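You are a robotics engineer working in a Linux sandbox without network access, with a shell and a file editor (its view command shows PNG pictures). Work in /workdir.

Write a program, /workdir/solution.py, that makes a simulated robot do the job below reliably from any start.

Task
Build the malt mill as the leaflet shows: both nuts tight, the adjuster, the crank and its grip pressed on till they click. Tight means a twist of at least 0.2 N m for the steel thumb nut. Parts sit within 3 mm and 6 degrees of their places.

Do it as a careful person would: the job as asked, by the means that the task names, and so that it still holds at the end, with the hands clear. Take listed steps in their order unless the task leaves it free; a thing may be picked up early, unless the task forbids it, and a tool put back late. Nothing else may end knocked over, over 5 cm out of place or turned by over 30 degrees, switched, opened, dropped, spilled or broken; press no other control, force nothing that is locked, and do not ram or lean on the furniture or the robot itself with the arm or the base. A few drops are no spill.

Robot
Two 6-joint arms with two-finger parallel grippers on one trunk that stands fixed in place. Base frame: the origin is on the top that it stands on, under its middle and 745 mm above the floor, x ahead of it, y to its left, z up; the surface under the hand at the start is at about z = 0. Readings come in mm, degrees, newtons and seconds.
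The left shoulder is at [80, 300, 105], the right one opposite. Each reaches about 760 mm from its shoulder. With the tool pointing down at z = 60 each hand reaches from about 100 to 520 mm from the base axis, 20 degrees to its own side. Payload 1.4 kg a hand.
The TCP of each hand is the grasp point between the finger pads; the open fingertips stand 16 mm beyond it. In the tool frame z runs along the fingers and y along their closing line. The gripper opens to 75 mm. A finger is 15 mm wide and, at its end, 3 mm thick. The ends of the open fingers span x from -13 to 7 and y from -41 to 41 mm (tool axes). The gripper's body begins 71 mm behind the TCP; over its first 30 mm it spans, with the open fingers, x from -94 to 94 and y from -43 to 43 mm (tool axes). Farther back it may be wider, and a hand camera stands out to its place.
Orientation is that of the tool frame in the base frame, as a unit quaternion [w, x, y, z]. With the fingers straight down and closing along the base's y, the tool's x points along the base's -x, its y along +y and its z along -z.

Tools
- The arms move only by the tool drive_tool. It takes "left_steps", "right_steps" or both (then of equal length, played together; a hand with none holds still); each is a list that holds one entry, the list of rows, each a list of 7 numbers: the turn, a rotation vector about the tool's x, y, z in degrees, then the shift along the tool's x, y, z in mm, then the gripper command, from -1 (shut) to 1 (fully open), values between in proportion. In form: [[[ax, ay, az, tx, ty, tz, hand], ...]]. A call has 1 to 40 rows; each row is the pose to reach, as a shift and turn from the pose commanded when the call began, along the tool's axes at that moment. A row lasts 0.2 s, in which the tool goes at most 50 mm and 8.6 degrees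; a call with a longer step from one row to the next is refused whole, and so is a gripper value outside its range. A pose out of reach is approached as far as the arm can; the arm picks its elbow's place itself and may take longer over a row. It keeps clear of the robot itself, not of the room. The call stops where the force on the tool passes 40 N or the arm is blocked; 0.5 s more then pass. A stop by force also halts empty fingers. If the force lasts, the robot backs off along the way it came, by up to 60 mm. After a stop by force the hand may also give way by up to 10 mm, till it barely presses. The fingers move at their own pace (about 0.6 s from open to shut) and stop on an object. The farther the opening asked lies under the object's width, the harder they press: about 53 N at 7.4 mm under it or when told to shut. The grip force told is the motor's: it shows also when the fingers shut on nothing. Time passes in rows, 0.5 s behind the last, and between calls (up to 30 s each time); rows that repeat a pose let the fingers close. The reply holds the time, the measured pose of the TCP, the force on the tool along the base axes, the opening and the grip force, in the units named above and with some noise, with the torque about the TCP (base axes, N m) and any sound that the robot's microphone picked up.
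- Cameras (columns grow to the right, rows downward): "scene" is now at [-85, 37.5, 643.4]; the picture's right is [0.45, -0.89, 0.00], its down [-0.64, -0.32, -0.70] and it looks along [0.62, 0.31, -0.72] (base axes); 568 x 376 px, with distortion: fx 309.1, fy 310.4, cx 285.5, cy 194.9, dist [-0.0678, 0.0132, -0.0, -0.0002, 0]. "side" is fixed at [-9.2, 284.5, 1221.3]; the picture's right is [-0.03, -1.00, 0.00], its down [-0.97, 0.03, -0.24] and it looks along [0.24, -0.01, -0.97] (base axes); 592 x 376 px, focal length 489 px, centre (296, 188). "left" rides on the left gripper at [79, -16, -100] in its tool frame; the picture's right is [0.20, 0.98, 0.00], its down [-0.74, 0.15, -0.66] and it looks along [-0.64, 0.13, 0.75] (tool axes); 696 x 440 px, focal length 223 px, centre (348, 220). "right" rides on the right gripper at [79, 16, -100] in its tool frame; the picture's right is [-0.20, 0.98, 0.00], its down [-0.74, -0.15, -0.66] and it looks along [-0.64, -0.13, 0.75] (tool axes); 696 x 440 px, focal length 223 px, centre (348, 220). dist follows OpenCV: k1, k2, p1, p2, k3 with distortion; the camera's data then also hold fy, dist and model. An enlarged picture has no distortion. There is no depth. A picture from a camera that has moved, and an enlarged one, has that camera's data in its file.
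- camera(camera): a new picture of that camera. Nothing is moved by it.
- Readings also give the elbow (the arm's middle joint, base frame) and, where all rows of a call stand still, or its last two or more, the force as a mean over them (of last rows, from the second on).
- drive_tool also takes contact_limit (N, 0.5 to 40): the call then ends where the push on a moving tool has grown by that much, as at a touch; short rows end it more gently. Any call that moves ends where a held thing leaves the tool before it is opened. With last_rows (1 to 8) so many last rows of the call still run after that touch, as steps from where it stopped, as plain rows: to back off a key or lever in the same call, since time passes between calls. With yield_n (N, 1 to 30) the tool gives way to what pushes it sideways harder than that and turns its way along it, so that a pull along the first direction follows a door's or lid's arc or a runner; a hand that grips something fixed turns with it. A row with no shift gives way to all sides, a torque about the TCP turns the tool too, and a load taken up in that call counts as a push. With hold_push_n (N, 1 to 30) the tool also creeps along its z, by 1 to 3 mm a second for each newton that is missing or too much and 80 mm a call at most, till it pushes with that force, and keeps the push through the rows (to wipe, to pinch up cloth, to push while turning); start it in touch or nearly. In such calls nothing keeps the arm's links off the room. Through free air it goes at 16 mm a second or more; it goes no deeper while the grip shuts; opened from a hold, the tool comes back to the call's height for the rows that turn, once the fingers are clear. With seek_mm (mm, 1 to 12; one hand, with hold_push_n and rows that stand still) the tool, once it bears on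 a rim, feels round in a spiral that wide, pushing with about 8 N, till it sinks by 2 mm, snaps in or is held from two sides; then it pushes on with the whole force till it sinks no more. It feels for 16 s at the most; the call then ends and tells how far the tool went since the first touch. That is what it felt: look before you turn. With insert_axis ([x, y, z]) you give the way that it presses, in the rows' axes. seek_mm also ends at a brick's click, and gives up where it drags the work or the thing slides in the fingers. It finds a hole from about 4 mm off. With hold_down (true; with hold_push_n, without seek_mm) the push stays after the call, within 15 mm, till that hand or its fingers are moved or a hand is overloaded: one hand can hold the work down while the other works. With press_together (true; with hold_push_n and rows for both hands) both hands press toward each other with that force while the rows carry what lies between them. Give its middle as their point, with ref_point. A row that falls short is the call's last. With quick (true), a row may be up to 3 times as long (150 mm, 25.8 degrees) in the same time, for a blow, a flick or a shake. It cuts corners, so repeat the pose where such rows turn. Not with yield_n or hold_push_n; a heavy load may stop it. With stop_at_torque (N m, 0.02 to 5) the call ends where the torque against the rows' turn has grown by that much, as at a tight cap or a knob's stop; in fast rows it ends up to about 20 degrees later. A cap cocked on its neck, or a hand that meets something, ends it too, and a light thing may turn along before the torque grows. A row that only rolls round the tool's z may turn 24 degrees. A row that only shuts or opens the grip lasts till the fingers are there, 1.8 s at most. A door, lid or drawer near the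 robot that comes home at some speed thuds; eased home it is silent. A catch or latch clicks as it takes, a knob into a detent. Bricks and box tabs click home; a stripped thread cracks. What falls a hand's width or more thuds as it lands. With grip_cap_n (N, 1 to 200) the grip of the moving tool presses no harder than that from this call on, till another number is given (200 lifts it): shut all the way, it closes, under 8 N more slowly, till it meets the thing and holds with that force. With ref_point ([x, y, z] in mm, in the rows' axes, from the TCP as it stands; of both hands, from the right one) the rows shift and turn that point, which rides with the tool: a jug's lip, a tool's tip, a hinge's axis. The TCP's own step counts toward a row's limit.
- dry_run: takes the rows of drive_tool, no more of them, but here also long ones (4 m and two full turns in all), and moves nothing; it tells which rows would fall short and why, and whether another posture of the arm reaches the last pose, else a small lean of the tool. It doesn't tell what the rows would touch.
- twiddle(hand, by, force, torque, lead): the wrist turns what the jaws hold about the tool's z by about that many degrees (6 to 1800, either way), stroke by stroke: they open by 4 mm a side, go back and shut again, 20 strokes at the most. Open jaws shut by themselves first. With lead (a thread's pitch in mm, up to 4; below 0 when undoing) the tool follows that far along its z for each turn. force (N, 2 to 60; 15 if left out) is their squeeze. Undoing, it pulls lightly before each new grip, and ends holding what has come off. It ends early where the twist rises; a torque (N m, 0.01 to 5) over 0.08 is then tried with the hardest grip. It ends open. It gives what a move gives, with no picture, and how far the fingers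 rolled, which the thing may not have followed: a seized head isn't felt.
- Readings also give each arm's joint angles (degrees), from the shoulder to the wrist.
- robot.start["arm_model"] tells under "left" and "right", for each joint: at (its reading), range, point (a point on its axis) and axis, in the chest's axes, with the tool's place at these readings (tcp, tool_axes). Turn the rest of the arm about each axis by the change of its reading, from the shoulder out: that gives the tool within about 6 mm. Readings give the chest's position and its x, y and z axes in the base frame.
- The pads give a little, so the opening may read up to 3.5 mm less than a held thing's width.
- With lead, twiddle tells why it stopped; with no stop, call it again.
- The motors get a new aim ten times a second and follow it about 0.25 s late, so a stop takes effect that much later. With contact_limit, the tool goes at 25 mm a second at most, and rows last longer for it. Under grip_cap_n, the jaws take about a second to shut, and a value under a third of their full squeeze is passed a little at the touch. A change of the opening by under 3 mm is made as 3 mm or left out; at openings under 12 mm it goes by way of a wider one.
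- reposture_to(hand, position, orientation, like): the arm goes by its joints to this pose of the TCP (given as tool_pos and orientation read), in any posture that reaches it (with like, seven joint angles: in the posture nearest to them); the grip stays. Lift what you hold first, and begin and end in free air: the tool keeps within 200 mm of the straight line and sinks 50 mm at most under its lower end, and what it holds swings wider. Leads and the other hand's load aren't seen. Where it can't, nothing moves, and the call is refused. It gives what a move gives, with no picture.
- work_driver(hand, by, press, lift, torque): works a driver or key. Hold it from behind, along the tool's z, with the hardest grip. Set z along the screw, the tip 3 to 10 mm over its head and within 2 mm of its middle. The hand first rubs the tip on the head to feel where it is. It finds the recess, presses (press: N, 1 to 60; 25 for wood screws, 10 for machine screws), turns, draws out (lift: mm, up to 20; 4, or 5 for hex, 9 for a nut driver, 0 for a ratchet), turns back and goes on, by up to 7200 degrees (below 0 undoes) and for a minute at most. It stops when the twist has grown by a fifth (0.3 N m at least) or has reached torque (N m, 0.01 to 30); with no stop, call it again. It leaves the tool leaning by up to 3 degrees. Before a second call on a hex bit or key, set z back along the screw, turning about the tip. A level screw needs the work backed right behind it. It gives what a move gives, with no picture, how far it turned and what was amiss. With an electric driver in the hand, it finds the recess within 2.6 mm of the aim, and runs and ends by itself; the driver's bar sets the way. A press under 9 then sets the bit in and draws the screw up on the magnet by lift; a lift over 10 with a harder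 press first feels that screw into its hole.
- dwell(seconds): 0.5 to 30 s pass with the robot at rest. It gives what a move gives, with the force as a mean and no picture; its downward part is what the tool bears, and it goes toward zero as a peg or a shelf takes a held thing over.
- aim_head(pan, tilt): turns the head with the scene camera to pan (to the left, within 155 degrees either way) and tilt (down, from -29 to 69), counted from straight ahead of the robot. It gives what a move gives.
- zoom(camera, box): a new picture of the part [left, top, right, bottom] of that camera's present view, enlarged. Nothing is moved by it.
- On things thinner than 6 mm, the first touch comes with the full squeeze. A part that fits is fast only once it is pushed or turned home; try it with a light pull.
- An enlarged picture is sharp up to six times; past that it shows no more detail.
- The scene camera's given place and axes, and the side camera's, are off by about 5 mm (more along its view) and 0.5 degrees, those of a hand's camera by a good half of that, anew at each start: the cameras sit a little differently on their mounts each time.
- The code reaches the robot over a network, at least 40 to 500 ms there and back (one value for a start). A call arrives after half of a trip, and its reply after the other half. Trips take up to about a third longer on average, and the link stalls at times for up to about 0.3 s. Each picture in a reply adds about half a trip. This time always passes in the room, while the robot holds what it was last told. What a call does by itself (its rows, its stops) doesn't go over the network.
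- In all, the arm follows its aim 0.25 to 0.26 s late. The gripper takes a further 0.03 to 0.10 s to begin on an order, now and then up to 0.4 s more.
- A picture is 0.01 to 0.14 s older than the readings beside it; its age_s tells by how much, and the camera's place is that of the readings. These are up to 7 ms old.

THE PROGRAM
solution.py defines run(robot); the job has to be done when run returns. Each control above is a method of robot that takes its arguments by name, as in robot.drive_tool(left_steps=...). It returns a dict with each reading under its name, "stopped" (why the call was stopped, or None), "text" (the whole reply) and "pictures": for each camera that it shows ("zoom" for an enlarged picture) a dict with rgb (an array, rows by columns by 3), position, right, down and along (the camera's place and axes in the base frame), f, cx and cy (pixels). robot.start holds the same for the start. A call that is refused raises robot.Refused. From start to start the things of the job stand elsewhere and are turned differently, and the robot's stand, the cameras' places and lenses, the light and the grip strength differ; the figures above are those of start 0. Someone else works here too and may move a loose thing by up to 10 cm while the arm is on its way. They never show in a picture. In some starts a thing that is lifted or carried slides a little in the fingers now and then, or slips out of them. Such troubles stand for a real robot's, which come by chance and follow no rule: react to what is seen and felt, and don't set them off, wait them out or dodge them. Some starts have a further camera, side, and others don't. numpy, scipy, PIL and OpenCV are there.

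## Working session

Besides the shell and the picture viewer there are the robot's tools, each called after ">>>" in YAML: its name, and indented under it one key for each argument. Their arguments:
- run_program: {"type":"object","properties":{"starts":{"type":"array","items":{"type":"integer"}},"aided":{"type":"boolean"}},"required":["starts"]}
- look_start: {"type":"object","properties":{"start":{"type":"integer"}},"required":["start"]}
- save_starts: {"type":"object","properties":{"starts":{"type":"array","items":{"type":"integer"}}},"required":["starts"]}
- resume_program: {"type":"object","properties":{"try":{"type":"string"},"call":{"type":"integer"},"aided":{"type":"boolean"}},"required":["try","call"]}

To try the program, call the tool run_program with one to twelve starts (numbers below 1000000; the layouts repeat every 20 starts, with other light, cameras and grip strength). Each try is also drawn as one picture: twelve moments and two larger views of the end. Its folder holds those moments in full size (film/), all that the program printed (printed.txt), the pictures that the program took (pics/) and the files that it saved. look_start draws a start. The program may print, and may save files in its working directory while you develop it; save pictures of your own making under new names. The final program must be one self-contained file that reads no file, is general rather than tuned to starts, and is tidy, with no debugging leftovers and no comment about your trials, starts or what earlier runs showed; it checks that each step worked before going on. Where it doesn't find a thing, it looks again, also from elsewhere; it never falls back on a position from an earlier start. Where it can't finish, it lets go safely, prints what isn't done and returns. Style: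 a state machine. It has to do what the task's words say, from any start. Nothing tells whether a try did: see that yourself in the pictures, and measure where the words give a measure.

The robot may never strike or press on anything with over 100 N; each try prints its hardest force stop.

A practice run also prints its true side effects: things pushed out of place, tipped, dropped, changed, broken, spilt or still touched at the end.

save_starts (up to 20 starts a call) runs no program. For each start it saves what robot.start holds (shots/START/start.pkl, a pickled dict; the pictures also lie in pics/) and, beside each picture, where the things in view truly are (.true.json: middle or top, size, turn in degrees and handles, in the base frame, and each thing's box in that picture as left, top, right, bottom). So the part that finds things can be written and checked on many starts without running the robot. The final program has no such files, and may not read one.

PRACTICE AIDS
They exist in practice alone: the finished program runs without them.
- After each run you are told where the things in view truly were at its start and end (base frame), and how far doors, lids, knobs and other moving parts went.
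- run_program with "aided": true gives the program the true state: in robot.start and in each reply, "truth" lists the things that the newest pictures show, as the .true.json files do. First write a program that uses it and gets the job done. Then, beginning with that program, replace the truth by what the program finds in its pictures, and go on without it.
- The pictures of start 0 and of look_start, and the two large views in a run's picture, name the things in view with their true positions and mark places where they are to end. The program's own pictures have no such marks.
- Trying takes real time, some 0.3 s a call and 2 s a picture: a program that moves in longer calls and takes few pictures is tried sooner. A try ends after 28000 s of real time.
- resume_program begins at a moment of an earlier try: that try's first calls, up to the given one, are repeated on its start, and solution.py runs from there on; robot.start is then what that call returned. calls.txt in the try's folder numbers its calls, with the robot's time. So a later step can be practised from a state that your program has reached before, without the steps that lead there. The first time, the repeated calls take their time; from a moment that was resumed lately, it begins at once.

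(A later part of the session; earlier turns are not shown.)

>>> save_starts:
  starts: [20,21,22,43,104,305,1006,5007,77008,123409]

```text
shots/20: start.pkl, pics/000_scene.true.json, pics/000_right.true.json, pics/000_left.true.json, pics/000_side.true.json
shots/21: start.pkl, pics/000_scene.true.json, pics/000_right.true.json, pics/000_left.true.json, pics/000_side.true.json
shots/22: start.pkl, pics/000_scene.true.json, pics/000_right.true.json, pics/000_left.true.json, pics/000_side.true.json
shots/43: start.pkl, pics/000_scene.true.json, pics/000_right.true.json, pics/000_left.true.json, pics/000_side.true.json
shots/104: start.pkl, pics/000_scene.true.json, pics/000_right.true.json, pics/000_left.true.json, pics/000_side.true.json
shots/305: start.pkl, pics/000_scene.true.json, pics/000_right.true.json, pics/000_left.true.json, pics/000_side.true.json
shots/1006: start.pkl, pics/000_scene.true.json, pics/000_right.true.json, pics/000_left.true.json, pics/000_side.true.json
shots/5007: start.pkl, pics/000_scene.true.json, pics/000_right.true.json, pics/000_left.true.json, pics/000_side.true.json
shots/77008: start.pkl, pics/000_scene.true.json, pics/000_right.true.json, pics/000_left.true.json, pics/000_side.true.json
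shots/123409: start.pkl, pics/000_scene.true.json, pics/000_right.true.json, pics/000_left.true.json, pics/000_side.true.json
```

```bash
cd /workdir; python3 - <<'E'
import json,pickle,os
for i in [20, 21, 22, 43, 104, 305, 1006, 5007, 77008, 123409]:
    d=json.load(open(f'shots/{i}/pics/000_scene.true.json'))
    d0=json.load(open(f'shots/{i%20}/pics/000_scene.true.json'))
    s=pickle.load(open(f'shots/{i}/start.pkl','rb'))
    print(i,list(s['pictures']),s['pictures']['scene']['f'],s['left_tool_pos'],[ (t['centre'],t['yaw']) for t in d['things'][4:6]],[ (t['centre'],t['yaw']) for t in d0['things'][4:6]])
from PIL import Image
ims=[Image.open(f'shots/{i}/pics/000_side.png') for i in range(20)]
S=Image.new('RGB',(400*4,260*5))
import numpy as np
for k,i in enumerate(ims):
    p=json.load(open(f'shots/{k}/pics/000_side.json'))
    v=np.array([350,330,0])-p['position'];z=v@p['along'];u=p['cx']+p['f']*v@p['right']/z;w=p['cy']+p['f']*v@p['down']/z
    S.paste(i.crop((int(u-200),int(w-130),int(u+200),int(w+130))),((k%4)*400,(k//4)*260))
S.save('/tmp/a.png')
E
```

```text
20 ['scene', 'right', 'left', 'side'] 281.8 [396.6, 296.6, 129.7] [([510.0, 682.0, 28.0], 155.0), ([441.0, 705.0, 66.0], -70.0)] [([510.0, 682.0, 28.0], 155.0), ([441.0, 705.0, 66.0], -70.0)]
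21 ['scene', 'right', 'left', 'side'] 278.9 [398.2, 296.6, 119.1] [([467.0, 652.0, 28.0], -101.0), ([473.0, 461.0, 28.0], 67.0)] [([467.0, 652.0, 28.0], -101.0), ([473.0, 461.0, 28.0], 67.0)]
22 ['scene', 'right', 'left', 'side'] 306.8 [188.9, 628.4, 118.7] [([467.0, 640.0, 28.0], 93.0), ([444.0, 699.0, 66.0], -112.0)] [([467.0, 640.0, 28.0], 93.0), ([444.0, 699.0, 66.0], -112.0)]
43 ['scene', 'right', 'left', 'side'] 256.3 [158.7, 540.9, 124.0] [([393.0, 425.0, 32.0], 141.0), ([478.0, 673.0, 28.0], 100.0)] [([393.0, 425.0, 32.0], 141.0), ([478.0, 673.0, 28.0], 100.0)]
104 ['scene', 'right', 'left', 'side'] 271.0 [397.8, 296.9, 124.2] [([477.0, 645.0, 28.0], 97.0), ([448.0, 699.0, 66.0], -28.0)] [([477.0, 645.0, 28.0], 97.0), ([448.0, 699.0, 66.0], -28.0)]
305 ['scene', 'right', 'left', 'side'] 271.7 [159.8, 541.2, 127.5] [([469.0, 468.0, 28.0], 110.0), ([539.0, 636.0, 16.0], 1.0)] [([469.0, 468.0, 28.0], 110.0), ([539.0, 636.0, 16.0], 1.0)]
1006 ['scene', 'right', 'left', 'side'] 319.8 [397.7, 297.3, 123.8] [([540.0, 425.0, 16.0], 5.0), ([446.0, 698.0, 66.0], -69.0)] [([540.0, 425.0, 16.0], 5.0), ([446.0, 698.0, 66.0], -69.0)]
5007 ['scene', 'right', 'left', 'side'] 284.1 [398.4, 297.4, 122.4] [([521.0, 484.0, 28.0], -24.0), ([430.0, 735.0, 16.0], -30.0)] [([521.0, 484.0, 28.0], -24.0), ([430.0, 735.0, 16.0], -30.0)]
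77008 ['scene', 'right', 'left', 'side'] 285.0 [159.1, 541.0, 124.3] [([455.0, 612.0, 46.0], 0.0), ([545.0, 677.0, 16.0], 180.0)] [([455.0, 612.0, 46.0], 0.0), ([545.0, 677.0, 16.0], 180.0)]
123409 ['scene', 'right', 'left', 'side'] 275.0 [159.1, 539.7, 121.8] [([509.0, 481.0, 28.0], 3.0), ([481.0, 639.0, 28.0], 60.0)] [([509.0, 481.0, 28.0], 3.0), ([481.0, 639.0, 28.0], 60.0)]
```

View /tmp/a.png

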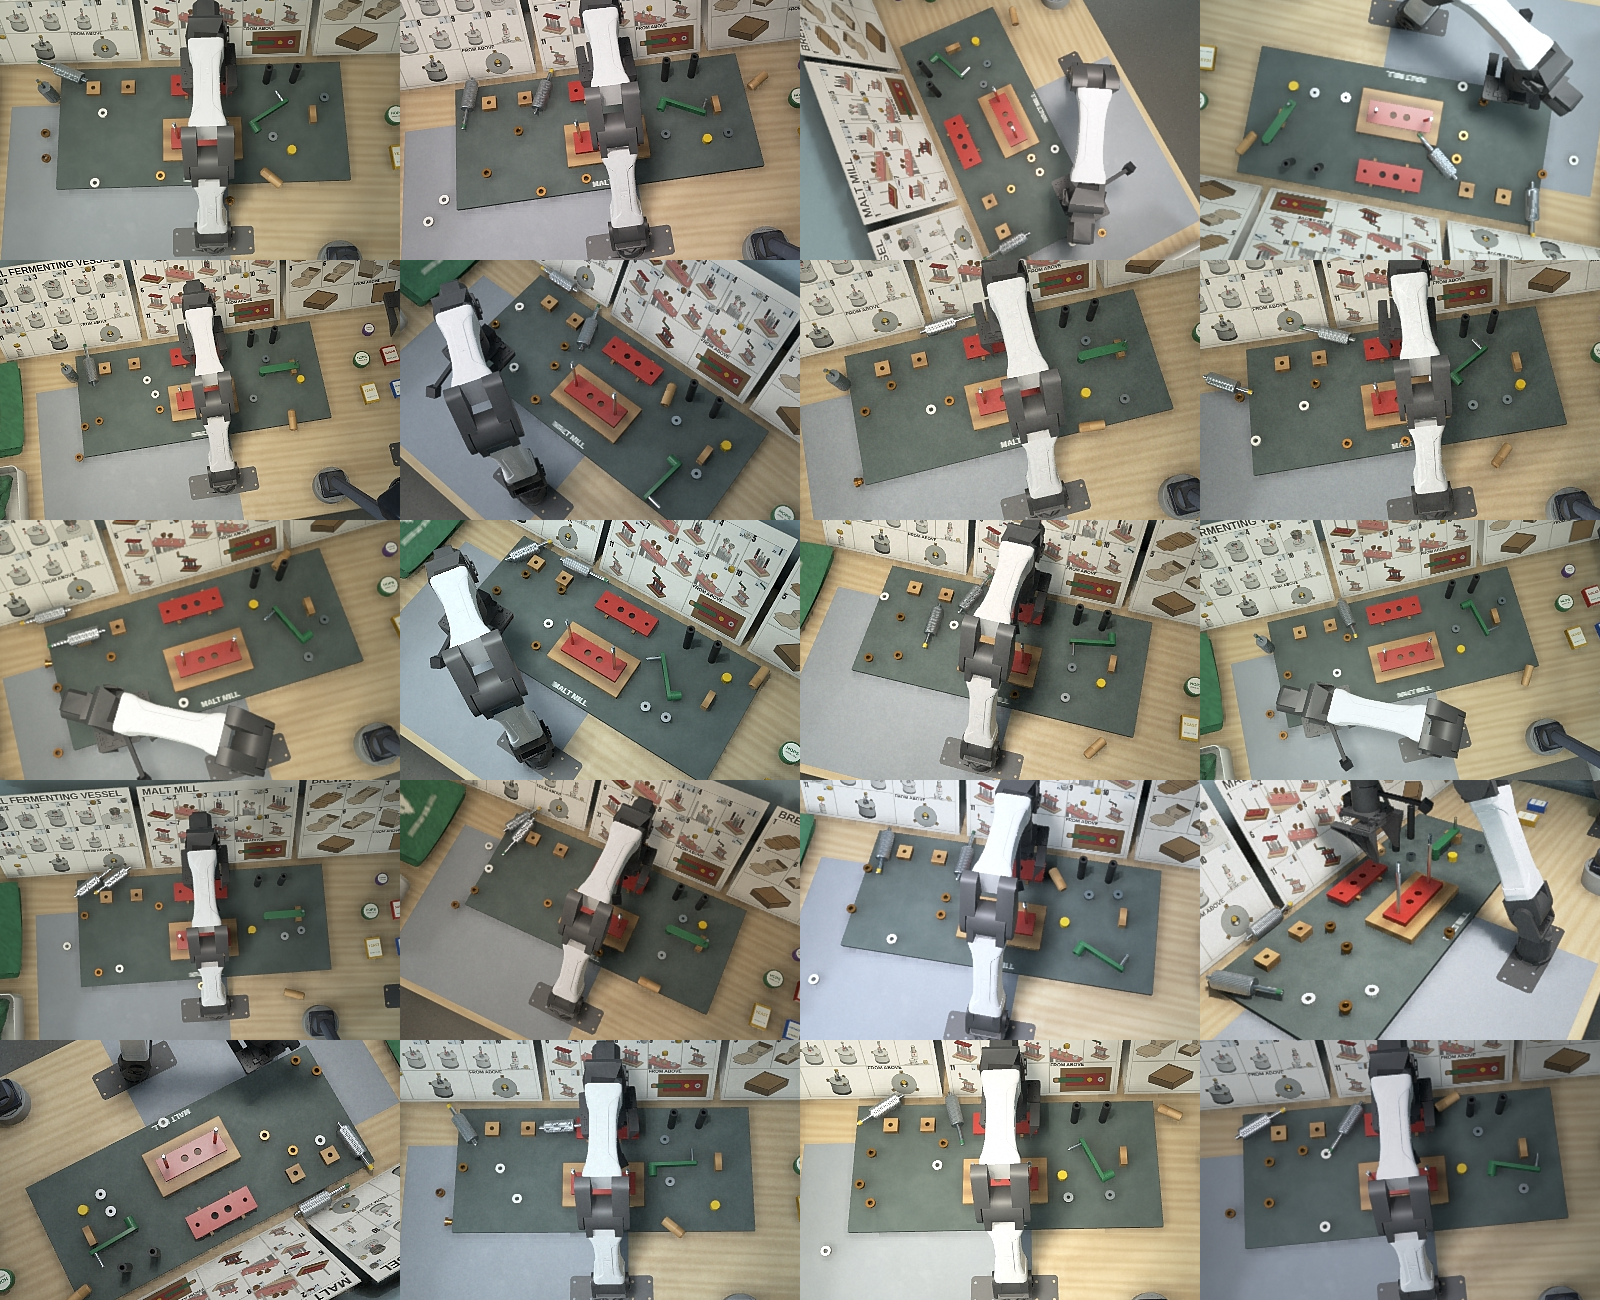

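```bash
mkdir -p /workdir/dev && cd /workdir
cat > dev/kin0.py <<'E'
import numpy as np
from scipy.spatial.transform import Rotation as Rot
D=np.pi/180
def rx(a): c,s=np.cos(a*D),np.sin(a*D); return np.array([[1,0,0],[0,c,-s],[0,s,c]])
def ry(a): c,s=np.cos(a*D),np.sin(a*D); return np.array([[c,0,s],[0,1,0],[-s,0,c]])
def rz(a): c,s=np.cos(a*D),np.sin(a*D); return np.array([[c,-s,0],[s,c,0],[0,0,1]])
R0=np.diag([-1.,1,-1])
LO=np.array([-148,-88,2,-88,2,-118.]);HI=np.array([173,118,175,88,178,118.])
def pose(R,p):
    T=np.eye(4);T[:3,:3]=R;T[:3,3]=p;return T
def inv(T): return pose(T[:3,:3].T,-T[:3,:3].T@T[:3,3])
def fk(q,hand='left',full=False):
    s=1 if hand=='left' else -1
    Y=rz(-s*q[0]);S=np.array([60,300*s,105.])+Y@[20,0,0]
    E=S+Y@ry(q[1])@[0,0,264.]
    J=E+Y@ry(q[1]+q[2]-90)@[245,0,60.]
    P=Y@ry(q[1]+q[2]+q[3]-180);W=J+P@[0,0,-74.]
    R=P@rx(s*(q[4]-90))@rz(s*q[5])@R0
    T=pose(R,W+R@[44,0,166.3])
    return (T,S,E,J,W) if full else T
def ik(T,hand='left'):
    s=1 if hand=='left' else -1
    R=T[:3,:3];W=T[:3,3]-R@[44,0,166.3]-[60,300*s,105.]
    a1=np.arctan2(W[1],W[0])/D
    M=rz(-a1)@R@R0
    a5=np.arcsin(np.clip(-M[1,2],-1,1))/D;pit=np.arctan2(M[0,2],M[2,2])/D;a6=np.arctan2(M[1,0],M[1,1])/D
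    r=np.hypot(W[0],W[1])-20+74*np.sin(pit*D);z=W[2]+74*np.cos(pit*D)
    L=np.hypot(245,60);c=(r*r+z*z-264**2-L*L)/(2*264*L)
    if abs(c)>1: return None
    b=np.arccos(c);j2=(np.arctan2(r,z)-np.arctan2(L*np.sin(b),264+L*c))/D;j3=b/D+np.arctan2(60,245)/D
    return np.array([-s*a1,j2,j3,pit+180-j2-j3,90+s*a5,s*a6])
def reading(r,h):
    q=r[h+'_orientation'];return pose(Rot.from_quat([q[1],q[2],q[3],q[0]]).as_matrix(),r[h+'_tool_pos'])
def joints(r,h): return np.delete(np.array(r[h+'_joint angles']),2)
def quat(R): x=Rot.from_matrix(R).as_quat();return [float(x[3]),*map(float,x[:3])]
def row(T0,T,g):
    X=inv(T0)@T;return [*map(float,Rot.from_matrix(X[:3,:3]).as_rotvec(degrees=True)),*map(float,X[:3,3]),float(g)]
E
cat > dev/exp0.py <<'E'
import pickle
LOG=[]
class Rig:
    def __init__(s,robot):
        s.robot=robot;s.last=robot.start;s.q={h:joints(robot.start,h) for h in('left','right')};s.g={'left':1,'right':1}
        s.T={h:fk(s.q[h],h) for h in s.q}
    def call(s,name,tag=None,**k):
        r=getattr(s.robot,name)(**k)
        if 'left_tool_pos' in r: s.last=r
        LOG.append(dict(name=name,tag=tag,args=k,reply=r,cmd={h:s.T[h].copy() for h in s.T}))
        return r
    def sync(s,h,q):
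        T=fk(q,h);s.q[h]=np.array(q,float);s.T[h]=T
        return s.call('reposture_to',hand=h,position=list(map(float,T[:3,3])),orientation=quat(T[:3,:3]))
    def goq(s,h,q,speed=1,**k):
        q=np.array(q,float);q0=s.q[h]
        for n in range(1,400):
            Ts=[fk(q0+(q-q0)*i/n,h) for i in range(n+1)]
            d=[row(a,b,1) for a,b in zip(Ts,Ts[1:])]
            if max(np.linalg.norm(x[:3]) for x in d)<8*speed and max(np.linalg.norm(x[3:6]) for x in d)<45*speed:break
        Ts=Ts[1:]
        while Ts:
            part,Ts=Ts[:40],Ts[40:]
            rows=[row(s.T[h],T,s.g[h]) for T in part];s.T[h]=part[-1]
            r=s.call('drive_tool',**{h+'_steps':[rows]},**k)
        s.q[h]=q
        return r
    def save(s): pickle.dump(LOG,open('log.pkl','wb'))
E
cat > dev/e1.py <<'E'
def run(robot):
    import os;print(os.getcwd(),os.path.exists('/workdir/dev/kin0.py'))
    g=Rig(robot);np.set_printoptions(precision=1,suppress=True)
    def show(h): print(h,'cmd',g.q[h],'err',joints(g.last,h)-g.q[h],'dp',reading(g.last,h)[:3,3]-g.T[h][:3,3],g.last[h+'_wrist_force'],g.last['stopped'])
    q=g.q['left'].copy();q[1]-=12;q[2]-=5;q[3]=80
    print(g.sync('left',q)['text']);show('left')
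    q=g.q['right'].copy();q[1]-=12;q[2]-=5;q[3]=80
    g.sync('right',q);show('right')
    g.goq('right',[75,-20,100,20,90,0]);show('right')
    g.call('aim_head',pan=25,tilt=45)
    for q in ([20,-10,80,80,90,0],[20,-10,80,80,90,90],[20,-10,80,80,90,-90],[20,-15,95,10,90,0],[20,-15,95,10,90,90],[20,-15,95,10,10,0],[20,-15,95,10,10,90]):
        g.goq('left',q);show('left');g.call('dwell',seconds=1);show('left')
        p=g.T['left']@[0,0,-80,1]
        for c in ('scene','side','right'):
            k=g.call('camera',camera=c)['pictures'][c]
            v=p[:3]-k['position'];z=v@k['along'];u=k['cx']+k['f']*v@k['right']/z;w=k['cy']+k['f']*v@k['down']/z;a=k['f']*170/z
            try: g.call('zoom',tag=c,camera=c,box=[int(u-1.5*a),int(w-a),int(u+1.5*a),int(w+a)])
            except Exception as e: print(c,e)
    g.call('camera',camera='left');g.g['left']=-1;g.goq('left',g.q['left']);g.call('camera',camera='left')
    g.save()
E
cat dev/kin0.py dev/exp0.py dev/e1.py > solution.py; python3 - <<'E'
exec(open('dev/kin0.py').read())
import pickle
np.set_printoptions(precision=1,suppress=True)
s=pickle.load(open('shots/3/start.pkl','rb'))
for h in('left','right'): print(joints(s,h),ik(reading(s,h),h),fk(joints(s,h),h)[:3,3],s[h+'_tool_pos'])
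for q in ([20,-10,80,80,90,0],[20,-10,80,80,90,90],[20,-15,95,10,90,0],[20,-15,95,10,10,0]): print(fk(q)[:3,3],ik(fk(q)))
print(fk([75,-20,100,20,90,0],'right'))
E
```

```text
[-58.9   1.3 103.6  74.6  90.6 -58.9] [-58.8   1.3 103.6  74.6  90.6 -58.8] [159.3 540.9 123.8] [159.3, 540.7, 123.6]
[ 0.4 25.8 76.5 78.9 89.8  0.3] [ 0.3 25.7 76.7 78.8 89.8  0.3] [ 398.  -296.8  109.8] [397.7, -297.2, 109.9]
[309.9 209.1 275.1] [ 20. -10.  80.  80.  90.  -0.]
[330.6 154.7 297.1] [ 20. -10.  80.  80.  90.  90.]
[457.3 155.4 417.6] [ 20. -15.  95.  10.  90.   0.]
[272.2  48.5 417.6] [ 20. -15.  95.  10.  10.   0.]
[[ -0.   -1.    0.3 160.8]
 [ -0.2   0.3   1.   76.3]
 [ -1.    0.   -0.2 369.7]
 [  0.    0.    0.    1. ]]
```

```bash
cd /workdir; sed -i 's/\[75,-20,100,20,90,0\]/[55,-30,105,60,90,0]/' dev/e1.py; cat dev/kin0.py dev/exp0.py dev/e1.py > solution.py
```

```text
(no output)
```

>>> run_program:
  starts: [0]

```text
start 0: the program ran to its end; ended at 55 s after 63 calls; force stops 0; side effects: none; picture: runs/006_start0/film.png
truly, at the start (base frame, mm): bronze bush middle [223.0, 427.0, 20.0], turned -158.0 degrees; bronze bush middle [282.0, 721.0, 8.0], turned 109.0 degrees; bronze bush middle [157.0, 257.0, 8.0], turned -17.0 degrees; bronze bush middle [346.0, 723.0, 8.0], turned 170.0 degrees; long drive roller middle [510.0, 682.0, 28.0], turned 155.0 degrees; short idler roller middle [441.0, 705.0, 66.0], turned -70.0 degrees; white thrust ring middle [212.0, 591.0, 17.0], turned -49.0 degrees; black spacer tube middle [470.0, 150.0, 59.0], turned -90.0 degrees; white thrust ring middle [394.0, 576.0, 17.0], turned -33.0 degrees; black spacer tube middle [470.0, 80.0, 59.0], turned -90.0 degrees; red end plate middle [460.0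, 320.0, 27.0], turned -90.0 degrees; steel thumb nut middle [315.0, 142.0, 20.0], turned -142.0 degrees; steel thumb nut middle [416.0, 3.0, 20.0], turned 116.0 degrees; yellow gap adjuster middle [280.0, 96.0, 20.0], turned -120.0 degrees; green crank middle [385.0, 152.0, 23.0], turned 121.0 degrees; wooden crank grip middle [210.0, 152.0, 23.0], turned -42.0 degrees
truly, at the end (base frame, mm): bronze bush middle [223.0, 427.0, 20.0], turned -158.0 degrees; bronze bush middle [282.0, 721.0, 8.0], turned 109.0 degrees; bronze bush middle [157.0, 257.0, 8.0], turned -17.0 degrees; bronze bush middle [346.0, 723.0, 8.0], turned 170.0 degrees; long drive roller middle [510.0, 682.0, 28.0], turned 155.0 degrees; short idler roller middle [441.0, 705.0, 66.0], turned -70.0 degrees; white thrust ring middle [212.0, 591.0, 17.0], turned -49.0 degrees; black spacer tube middle [470.0, 150.0, 59.0], turned -90.0 degrees; white thrust ring middle [394.0, 576.0, 17.0], turned -33.0 degrees; black spacer tube middle [470.0, 80.0, 59.0], turned -90.0 degrees; red end plate middle [460.0, 320.0, 27.0], turned -90.0 degrees; steel thumb nut middle [315.0, 142.0, 20.0], turned -142.0 degrees; steel thumb nut middle [416.0, 3.0, 20.0], turned 116.0 degrees; yellow gap adjuster middle [280.0, 96.0, 20.0], turned -120.0 degrees; green crank middle [385.0, 152.0, 23.0], turned 121.0 degrees; wooden crank grip middle [210.0, 152.0, 23.0], turned -42.0 degrees
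d [ 0.4 14.  66.7 80.  89.7  0.3] err [ 0.1 -0.6  0.3 -0.4  0.1  0.1] dp [-0.4 -0.2  2.4] [-1.2, -0.4, -1.2] None
right cmd [ 0.4 14.1 67.1 80.  89.7  0.3] err [ 0.2 -0.3 -0.2 -0.3  0.2  0. ] dp [1.5 0.3 2.8] [-0.8, -0.1, -0.4] None
right cmd [ 55. -30. 105.  60.  90.   0.] err [-6.6  5.6 -4.3  2.4 -0.8 -0.6] dp [29.2 -7.1 -1.6] [-0.6, 0.3, 0.7] stopped in row 8 (right hand): the arm was blocked (forearm on something outside); the commanded pose is now the measured one
left cmd [ 20. -10.  80.  80.  90.   0.] err [ 0.3 -0.2  0.2 -0.8 -0.1 -0.2] dp [ 1.5 -2.4  0.8] [-0.8, 1.2, 0.0] None
left cmd [ 20. -10.  80.  80.  90.   0.] err [ 0.3 -0.2  0.2 -0.8 -0.1 -0.2] dp [ 1.6 -2.3  0.8] [0.1, 0.0, 0.1] None
left cmd [ 20. -10.  80.  80.  90.  90.] err [ 0.4 -0.6  0.3 -0.4  0.6  0.1] dp [-1.2  0.   1.7] [1.4, 0.6, 1.2] None
left cmd [ 20. -10.  80.  80.  90.  90.] err [ 0.3 -0.6  0.3 -0.4  0.5  0.1] dp [-1.2 -0.1  1.7] [-0.2, 0.0, 0.1] None
left cmd [ 20. -10.  80.  80.  90. -90.] err [ 0.4 -0.8  0.5 -0.3  0.3  0.5] dp [-2.2 -0.6  1.7] [0.7, -0.5, 1.7] None
left cmd [ 20. -10.  80.  80.  90. -90.] err [ 0.4 -0.7  0.5 -0.4  0.3  0.5] dp [-2.1 -0.8  1.7] [0.7, -0.2, 0.0] None
left cmd [ 20. -15.  95.  10.  90.   0.] err [ 0.2 -0.8  0.7 -0.5  0.2 -0.4] dp [-3.2  0.3  1.8] [-0.1, 0.7, -0.6] None
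left cmd [ 20. -15.  95.  10.  90.   0.] err [ 0.3 -0.8  0.7 -0.5  0.3 -0.4] dp [-3.2  0.2  1.7] [-0.1, -0.6, 0.0] None
scene -21 is not a number from 0 to 376
side -14 is not a number from 0 to 376
left cmd [ 20. -15.  95.  10.  90.  90.] err [ 0.5 -0.5  0.1  0.   0.6 -0.3] dp [-3.4 -0.7  3.1] [0.2, 0.8, -0.6] None
left cmd [ 20. -15.  95.  10.  90.  90.] err [ 0.5 -0.5  0.1  0.   0.6 -0.3] dp [-3.4 -0.6  3.1] [-0.1, -0.3, -0.1] None
scene -53 is not a number from 0 to 376
side -23 is not a number from 0 to 376
right 463 is not a number from 0 to 440
left cmd [ 20. -15.  95.  10.  10.   0.] err [ 0.2 -0.4  0.5 -0.9  0.5  0.2] dp [-0.2 -0.5  0.9] [0.7, -0.5, 1.2] None
left cmd [ 20. -15.  95.  10.  10.   0.] err [ 0.2 -0.4  0.4 -0.9  0.6  0.2] dp [-0.2 -0.7  0.8] [0.0, -0.3, 0.3] None
scene -4 is not a number from 0 to 376
right 470 is not a number from 0 to 440
left cmd [ 20. -15.  95.  10.  10.  90.] err [ 0.3 -0.3 -0.4  1.3  0.4 -1.6] dp [-2.7 -0.2  0.8] [0.0, -0.5, 0.0] None
left cmd [ 20. -15.  95.  10.  10.  90.] err [ 0.3 -0.3 -0.4  1.3  0.4 -1.7] dp [-2.7 -0.2  0.8] [-0.6, -0.3, 1.0] None
scene -39 is not a number from 0 to 376
right 734 is not a number from 0 to 696
```

```bash
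cd /workdir; head -3 runs/006_start0/printed.txt; ls runs/006_start0 runs/006_start0/pics | grep -v json | tr '\n' ' '; cat > dev/sheet.py <<'E'
import sys
from PIL import Image, ImageDraw
def sheet(fs,name='/tmp/a.png',cols=3,W=1560,labels=None):
    ims=[Image.open(f) if isinstance(f,str) else (f if isinstance(f,Image.Image) else Image.fromarray(f)) for f in fs]
    w=W//cols;h=int(max(w*i.size[1]/i.size[0] for i in ims))
    S=Image.new('RGB',(w*cols,h*((len(ims)+cols-1)//cols)))
    for k,i in enumerate(ims):
        j=i.convert('RGB').resize((w,int(w*i.size[1]/i.size[0])),Image.LANCZOS)
        t=labels[k] if labels else (fs[k].split('/')[-1] if isinstance(fs[k],str) else str(k))
        ImageDraw.Draw(j).text((3,3),str(t),fill=(255,255,0))
        S.paste(j,((k%cols)*w,(k//cols)*h))
    S.save(name)
if __name__=='__main__': sheet(sys.argv[3:],cols=int(sys.argv[1]),W=int(sys.argv[2]))
E
python3 dev/sheet.py 3 1560 $(ls runs/006_start0/pics/*zoom.png | head -9) runs/006_start0/pics/{009_scene,011_side,013_right}.png 2>&1 | tail -1
```

```text
/workdir/runs/006_start0 True
time_s: 1.0
left_tool_pos: [413.4, 296.2, 221.0]
runs/006_start0: calls.txt film film.png log.pkl pics printed.txt solution.py  runs/006_start0/pics: 000_left.png 000_right.png 000_scene.png 000_side.png 008_scene.png 009_zoom.png 010_side.png 011_zoom.png 012_right.png 013_zoom.png 017_scene.png 018_zoom.png 019_side.png 020_zoom.png 021_right.png 022_zoom.png 026_scene.png 027_zoom.png 028_side.png 029_zoom.png 030_right.png 031_zoom.png 035_scene.png 036_side.png 037_right.png 038_zoom.png 042_scene.png 043_side.png 044_right.png 048_scene.png 049_side.png 050_zoom.png 051_right.png 055_scene.png 056_side.png 057_zoom.png 058_right.png 059_left.png 061_left.png FileNotFoundError: [Errno 2] No such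 file or directory: 'runs/006_start0/pics/009_scene.png'
```

```bash
cd /workdir; python3 dev/sheet.py 3 1560 $(ls runs/006_start0/pics/*zoom.png | head -9) runs/006_start0/pics/{008_scene,010_side,012_right,044_right,058_right,061_left}.png
```

```text
(no output)
```

View /tmp/a.png

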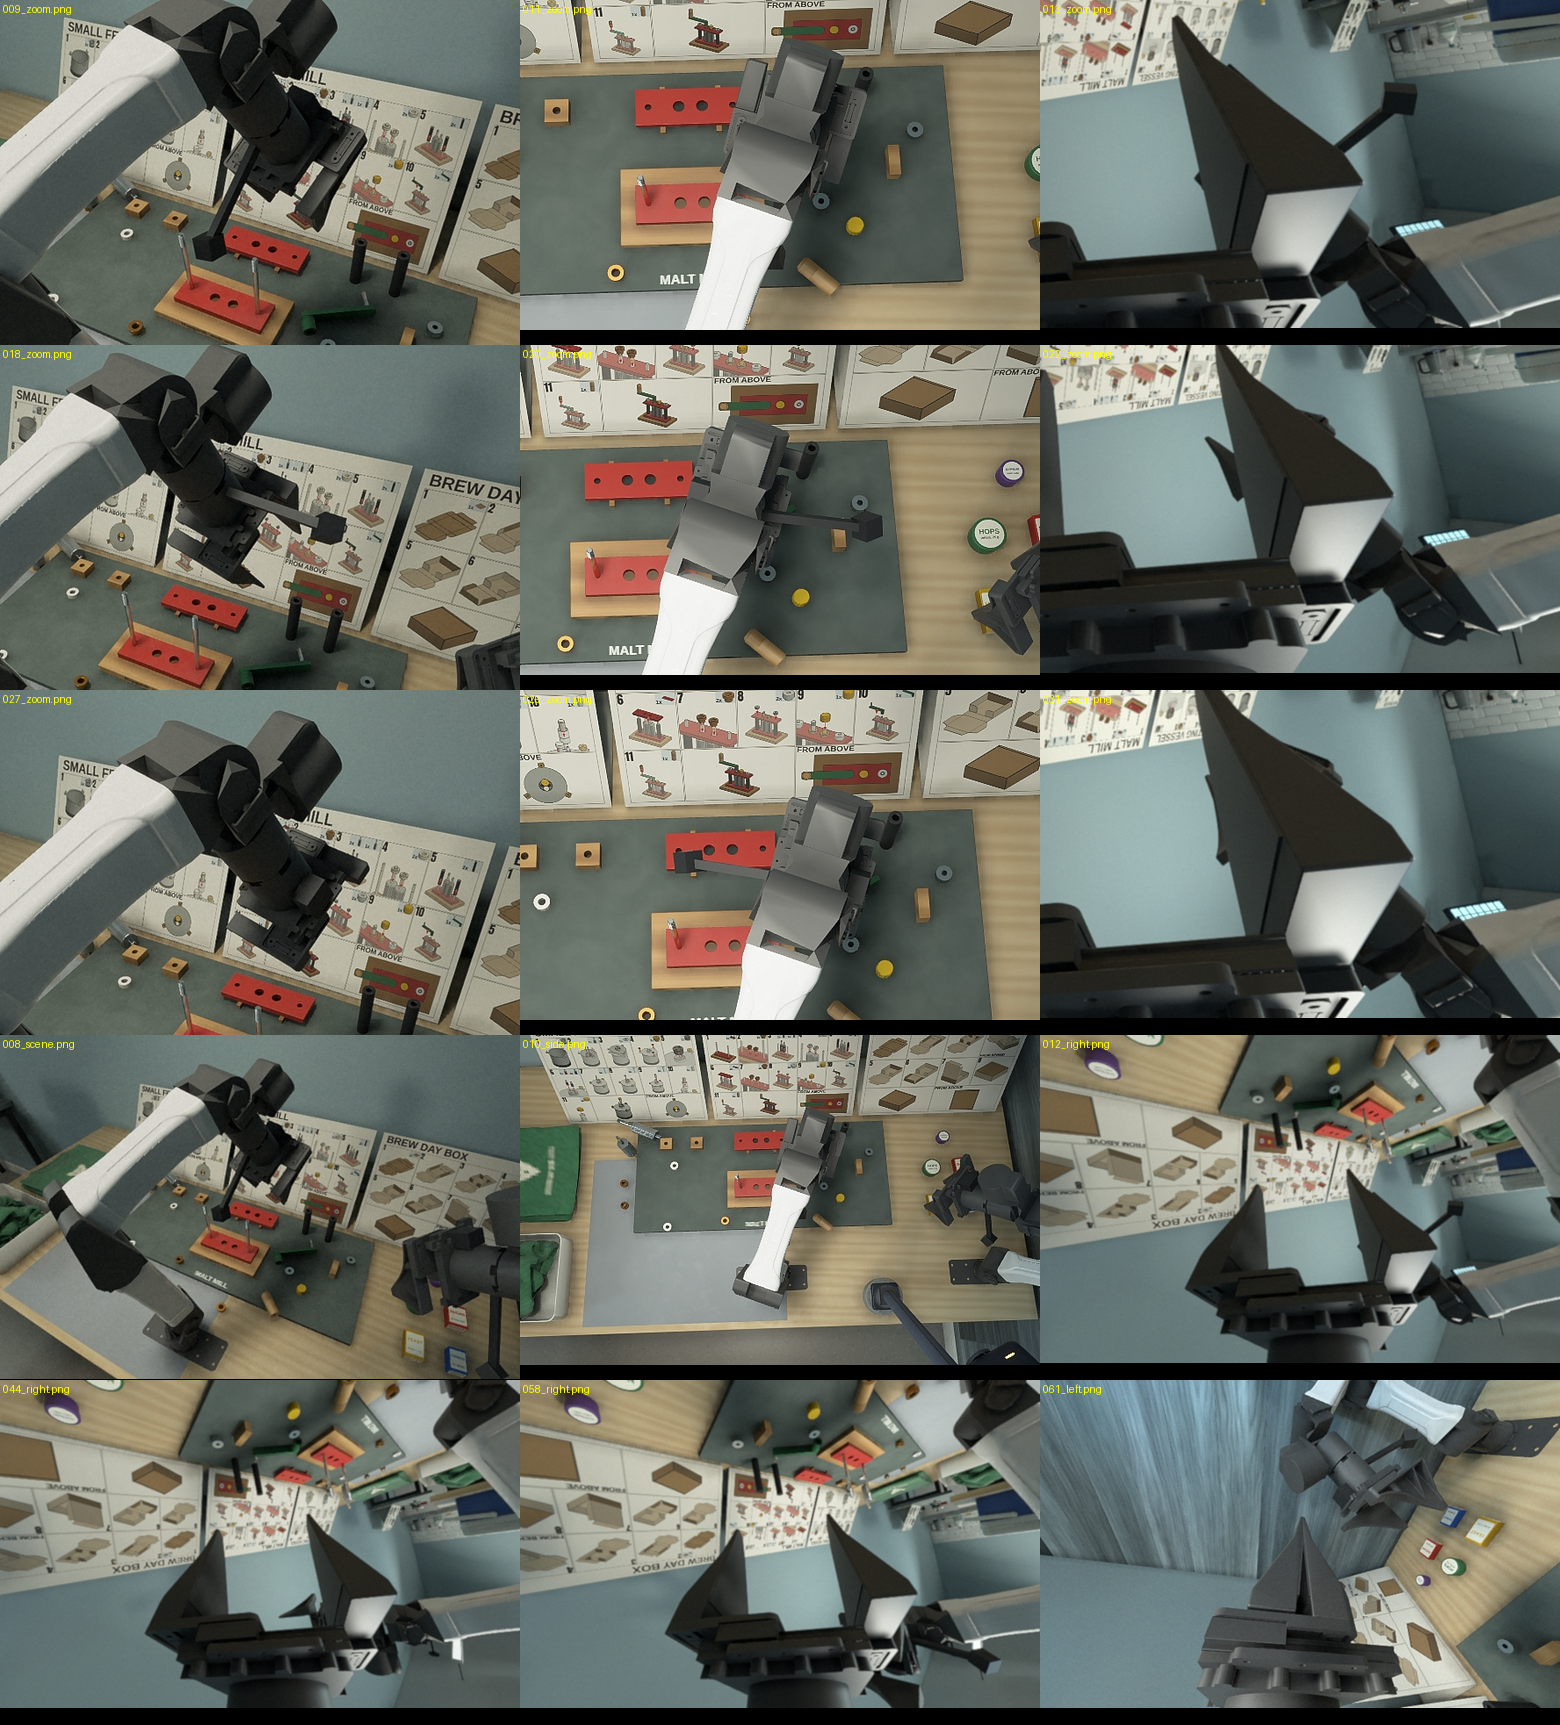

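```bash
cd /workdir
cat > dev/e2.py <<'E'
def safe(q):
    if np.any(q<LO+3) or np.any(q>HI-3): return False
    T,S,E,J,W=fk(q,full=True)
    for p,r in (([0,0,0],50),([79,-16,-100],30),([-44,0,-85],100)):
        x=(T@[*p,1])[:3]
        if x[2]-r<165 or x[0]+r>530 or x[1]-r<-50 or np.hypot(x[0]+30,x[1])<r+120 or np.hypot(x[0]-60,x[1]-300)<r+90: return False
    return q[1]>-35 and q[2]<125
def zoom_at(g,c,k,p,half):
    v=p[:3]-k['position'];z=v@k['along'];u=k['cx']+k['f']*v@k['right']/z;w=k['cy']+k['f']*v@k['down']/z;a=k['f']*half/z
    H,W=k['rgb'].shape[:2];u=np.clip(u,1.57*a,W-1.57*a);w=np.clip(w,a,H-a)
    return g.call('zoom',tag=c,camera=c,box=[int(u-1.57*a),int(w-a),int(u+1.57*a),int(w+a)])
def run(robot):
    g=Rig(robot);np.set_printoptions(precision=1,suppress=True);rng=np.random.default_rng(1)
    q=g.q['left'].copy();q[1]=-5;q[2]=75;q[3]=75
    g.sync('left',g.q['left']+[0,-12,-5,-4,0,0]);g.goq('left',q)
    k=robot.start['pictures']['side']
    if abs(k['position'][2]-1221)<5:
      for qq in ([0,-30,110,-4,90,0],[0,-30,110,-4,90,90],[0,-30,110,-4,90,-90]):
        for gr in (1,-1):
            g.g['left']=gr;g.goq('left',qq);g.goq('left',qq)
            zoom_at(g,'side',k,g.T['left']@[-10,0,-100,1],140)
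    g.g['left']=1;g.goq('left',q)
    n=0
    while n<70:
        q=rng.uniform([-55,-30,40,-20,15,-115],[35,50,120,86,165,115])
        if n%3==2: q=g.q['left']+rng.uniform(-6,6,6)
        if not all(safe(g.q['left']+(q-g.q['left'])*t) for t in np.linspace(.05,1,20)): continue
        T=fk(q);c=(T@[79,-16,-100,1])[:3];a=T[:3,:3]@[-.77,.15,.62]
        v=np.array([480,330,60])-c
        if a@v/np.linalg.norm(v)<.8: continue
        r=g.goq('left',q)
        if r['stopped']: print(r['stopped']);break
        g.call('dwell',seconds=.5);g.call('camera',tag='cal',camera='left');n+=1
    g.save()
E
cat dev/kin0.py dev/exp0.py dev/e2.py > solution.py
```

```text
(no output)
```

>>> run_program:
  starts: [0,24]

```text
start 0: the program ran to its end; ended at 308 s after 231 calls; force stops 0; side effects: none; picture: runs/007_start0/film.png
truly, at the start (base frame, mm): bronze bush middle [223.0, 427.0, 20.0], turned -158.0 degrees; bronze bush middle [282.0, 721.0, 8.0], turned 109.0 degrees; bronze bush middle [157.0, 257.0, 8.0], turned -17.0 degrees; bronze bush middle [346.0, 723.0, 8.0], turned 170.0 degrees; long drive roller middle [510.0, 682.0, 28.0], turned 155.0 degrees; short idler roller middle [441.0, 705.0, 66.0], turned -70.0 degrees; white thrust ring middle [212.0, 591.0, 17.0], turned -49.0 degrees; black spacer tube middle [470.0, 150.0, 59.0], turned -90.0 degrees; white thrust ring middle [394.0, 576.0, 17.0], turned -33.0 degrees; black spacer tube middle [470.0, 80.0, 59.0], turned -90.0 degrees; red end plate middle [460.0, 320.0, 27.0], turned -90.0 degrees; steel thumb nut middle [315.0, 142.0, 20.0], turned -142.0 degrees; steel thumb nut middle [416.0, 3.0, 20.0], turned 116.0 degrees; yellow gap adjuster middle [280.0, 96.0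, 20.0], turned -120.0 degrees; green crank middle [385.0, 152.0, 23.0], turned 121.0 degrees; wooden crank grip middle [210.0, 152.0, 23.0], turned -42.0 degrees
truly, at the end (base frame, mm): bronze bush middle [223.0, 427.0, 20.0], turned -158.0 degrees; bronze bush middle [282.0, 721.0, 8.0], turned 109.0 degrees; bronze bush middle [157.0, 257.0, 8.0], turned -17.0 degrees; bronze bush middle [346.0, 723.0, 8.0], turned 170.0 degrees; long drive roller middle [510.0, 682.0, 28.0], turned 155.0 degrees; short idler roller middle [441.0, 705.0, 66.0], turned -70.0 degrees; white thrust ring middle [212.0, 591.0, 17.0], turned -49.0 degrees; black spacer tube middle [470.0, 150.0, 59.0], turned -90.0 degrees; white thrust ring middle [394.0, 576.0, 17.0], turned -33.0 degrees; black spacer tube middle [470.0, 80.0, 59.0], turned -90.0 degrees; red end plate middle [460.0, 320.0, 27.0], turned -90.0 degrees; steel thumb nut middle [315.0, 142.0, 20.0], turned -142.0 degrees; steel thumb nut middle [416.0, 3.0, 20.0], turned 116.0 degrees; yellow gap adjuster middle [280.0, 96.0, 20.0], turned -120.0 degrees; green crank middle [385.0, 152.0, 23.0], turned 121.0 degrees; wooden crank grip middle [210.0, 152.0, 23.0], turned -42.0 degrees

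start 24: the program ran to its end; ended at 281 s after 213 calls; force stops 0; side effects: none; picture: runs/007_start24/film.png
truly, at the start (base frame, mm): bronze bush middle [201.0, 704.0, 8.0], turned -104.0 degrees; bronze bush middle [303.0, 452.0, 20.0], turned 117.0 degrees; bronze bush middle [287.0, 676.0, 20.0], turned 103.0 degrees; bronze bush middle [297.0, 633.0, 20.0], turned 64.0 degrees; long drive roller middle [477.0, 645.0, 28.0], turned 97.0 degrees; short idler roller middle [448.0, 699.0, 66.0], turned -28.0 degrees; white thrust ring middle [404.0, 479.0, 17.0], turned 121.0 degrees; black spacer tube middle [470.0, 150.0, 59.0], turned -90.0 degrees; white thrust ring middle [355.0, 460.0, 17.0], turned -68.0 degrees; black spacer tube middle [470.0, 80.0, 59.0], turned -90.0 degrees; red end plate middle [460.0, 320.0, 27.0], turned -90.0 degrees; steel thumb nut middle [292.0, 172.0, 20.0], turned -104.0 degrees; steel thumb nut middle [411.0, 112.0, 20.0], turned 103.0 degrees; yellow gap adjuster middle [330.0, 20.0, 20.0], turned -143.0 degrees; green crank middle [370.0, 80.0, 46.0], turned 90.0 degrees; wooden crank grip middle [208.0, 70.0, 24.0], turned 176.0 degrees
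truly, at the end (base frame, mm): bronze bush middle [201.0, 704.0, 8.0], turned -104.0 degrees; bronze bush middle [303.0, 452.0, 20.0], turned 117.0 degrees; bronze bush middle [287.0, 676.0, 20.0], turned 103.0 degrees; bronze bush middle [297.0, 633.0, 20.0], turned 64.0 degrees; long drive roller middle [477.0, 645.0, 28.0], turned 97.0 degrees; short idler roller middle [448.0, 699.0, 66.0], turned -28.0 degrees; white thrust ring middle [404.0, 479.0, 17.0], turned 121.0 degrees; black spacer tube middle [470.0, 150.0, 59.0], turned -90.0 degrees; white thrust ring middle [355.0, 460.0, 17.0], turned -68.0 degrees; black spacer tube middle [470.0, 80.0, 59.0], turned -90.0 degrees; red end plate middle [460.0, 320.0, 27.0], turned -90.0 degrees; steel thumb nut middle [292.0, 172.0, 20.0], turned -104.0 degrees; steel thumb nut middle [411.0, 112.0, 20.0], turned 103.0 degrees; yellow gap adjuster middle [330.0, 20.0, 20.0], turned -143.0 degrees; green crank middle [370.0, 80.0, 46.0], turned 90.0 degrees; wooden crank grip middle [208.0, 70.0, 24.0], turned 176.0 degrees
```

```bash
cd /workdir; cat > dev/g1.py <<'E'
exec(open('dev/kin0.py').read())
import pickle,cv2,sys
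sys.path.insert(0,'dev');from sheet import sheet
L=pickle.load(open('runs/007_start0/log.pkl','rb'))
out=[];last=None
def proj(k,P):
    v=np.atleast_2d(P)-k['position'];z=v@k['along'];return np.c_[k['cx']+k['f']*(v@k['right'])/z,k['cy']+k['f']*(v@k['down'])/z]
for e in L:
    if 'left_tool_pos' in e['reply']: last=e['reply']
    if e['name']=='zoom':
        k=e['reply']['pictures']['zoom'];T=reading(last,'left');im=cv2.resize((255*(k['rgb']/255.)**.6).astype('u1'),None,fx=1.5,fy=1.5,interpolation=cv2.INTER_CUBIC)
        v=T[:3,:3].T@(T[:3,3]-k['position']);v/=np.linalg.norm(v);print(v)
        ax=1 if abs(v[0])>.7 else 0
        off=np.array([-35,0,0]) if ax==1 else np.zeros(3)
        for a in range(-100,101,20):
            for z in range(-260,41,20):
                p=off+np.array([0,0,z]);p[ax]=a
                u=proj(k,(T@[*p,1])[:3])[0]*1.5+.25
                cv2.circle(im,tuple(map(int,u)),3 if (a%100==0 and z%100==0) else 1,(255,0,0) if a==0 and z==0 else((0,255,0) if a>0 else (255,255,0)),-1)
        out.append(im)
sheet(out[:4],cols=2,W=1700)
E
python3 dev/g1.py
```

```text
[0.96411244 0.01854697 0.26484565]
[0.96446049 0.01777458 0.26362859]
[0.03381201 0.96044578 0.27640669]
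[0.03321198 0.95944013 0.2799493 ]
[ 0.07106879 -0.95742781  0.27978781]
[ 0.06876868 -0.9594642   0.27331177]
```

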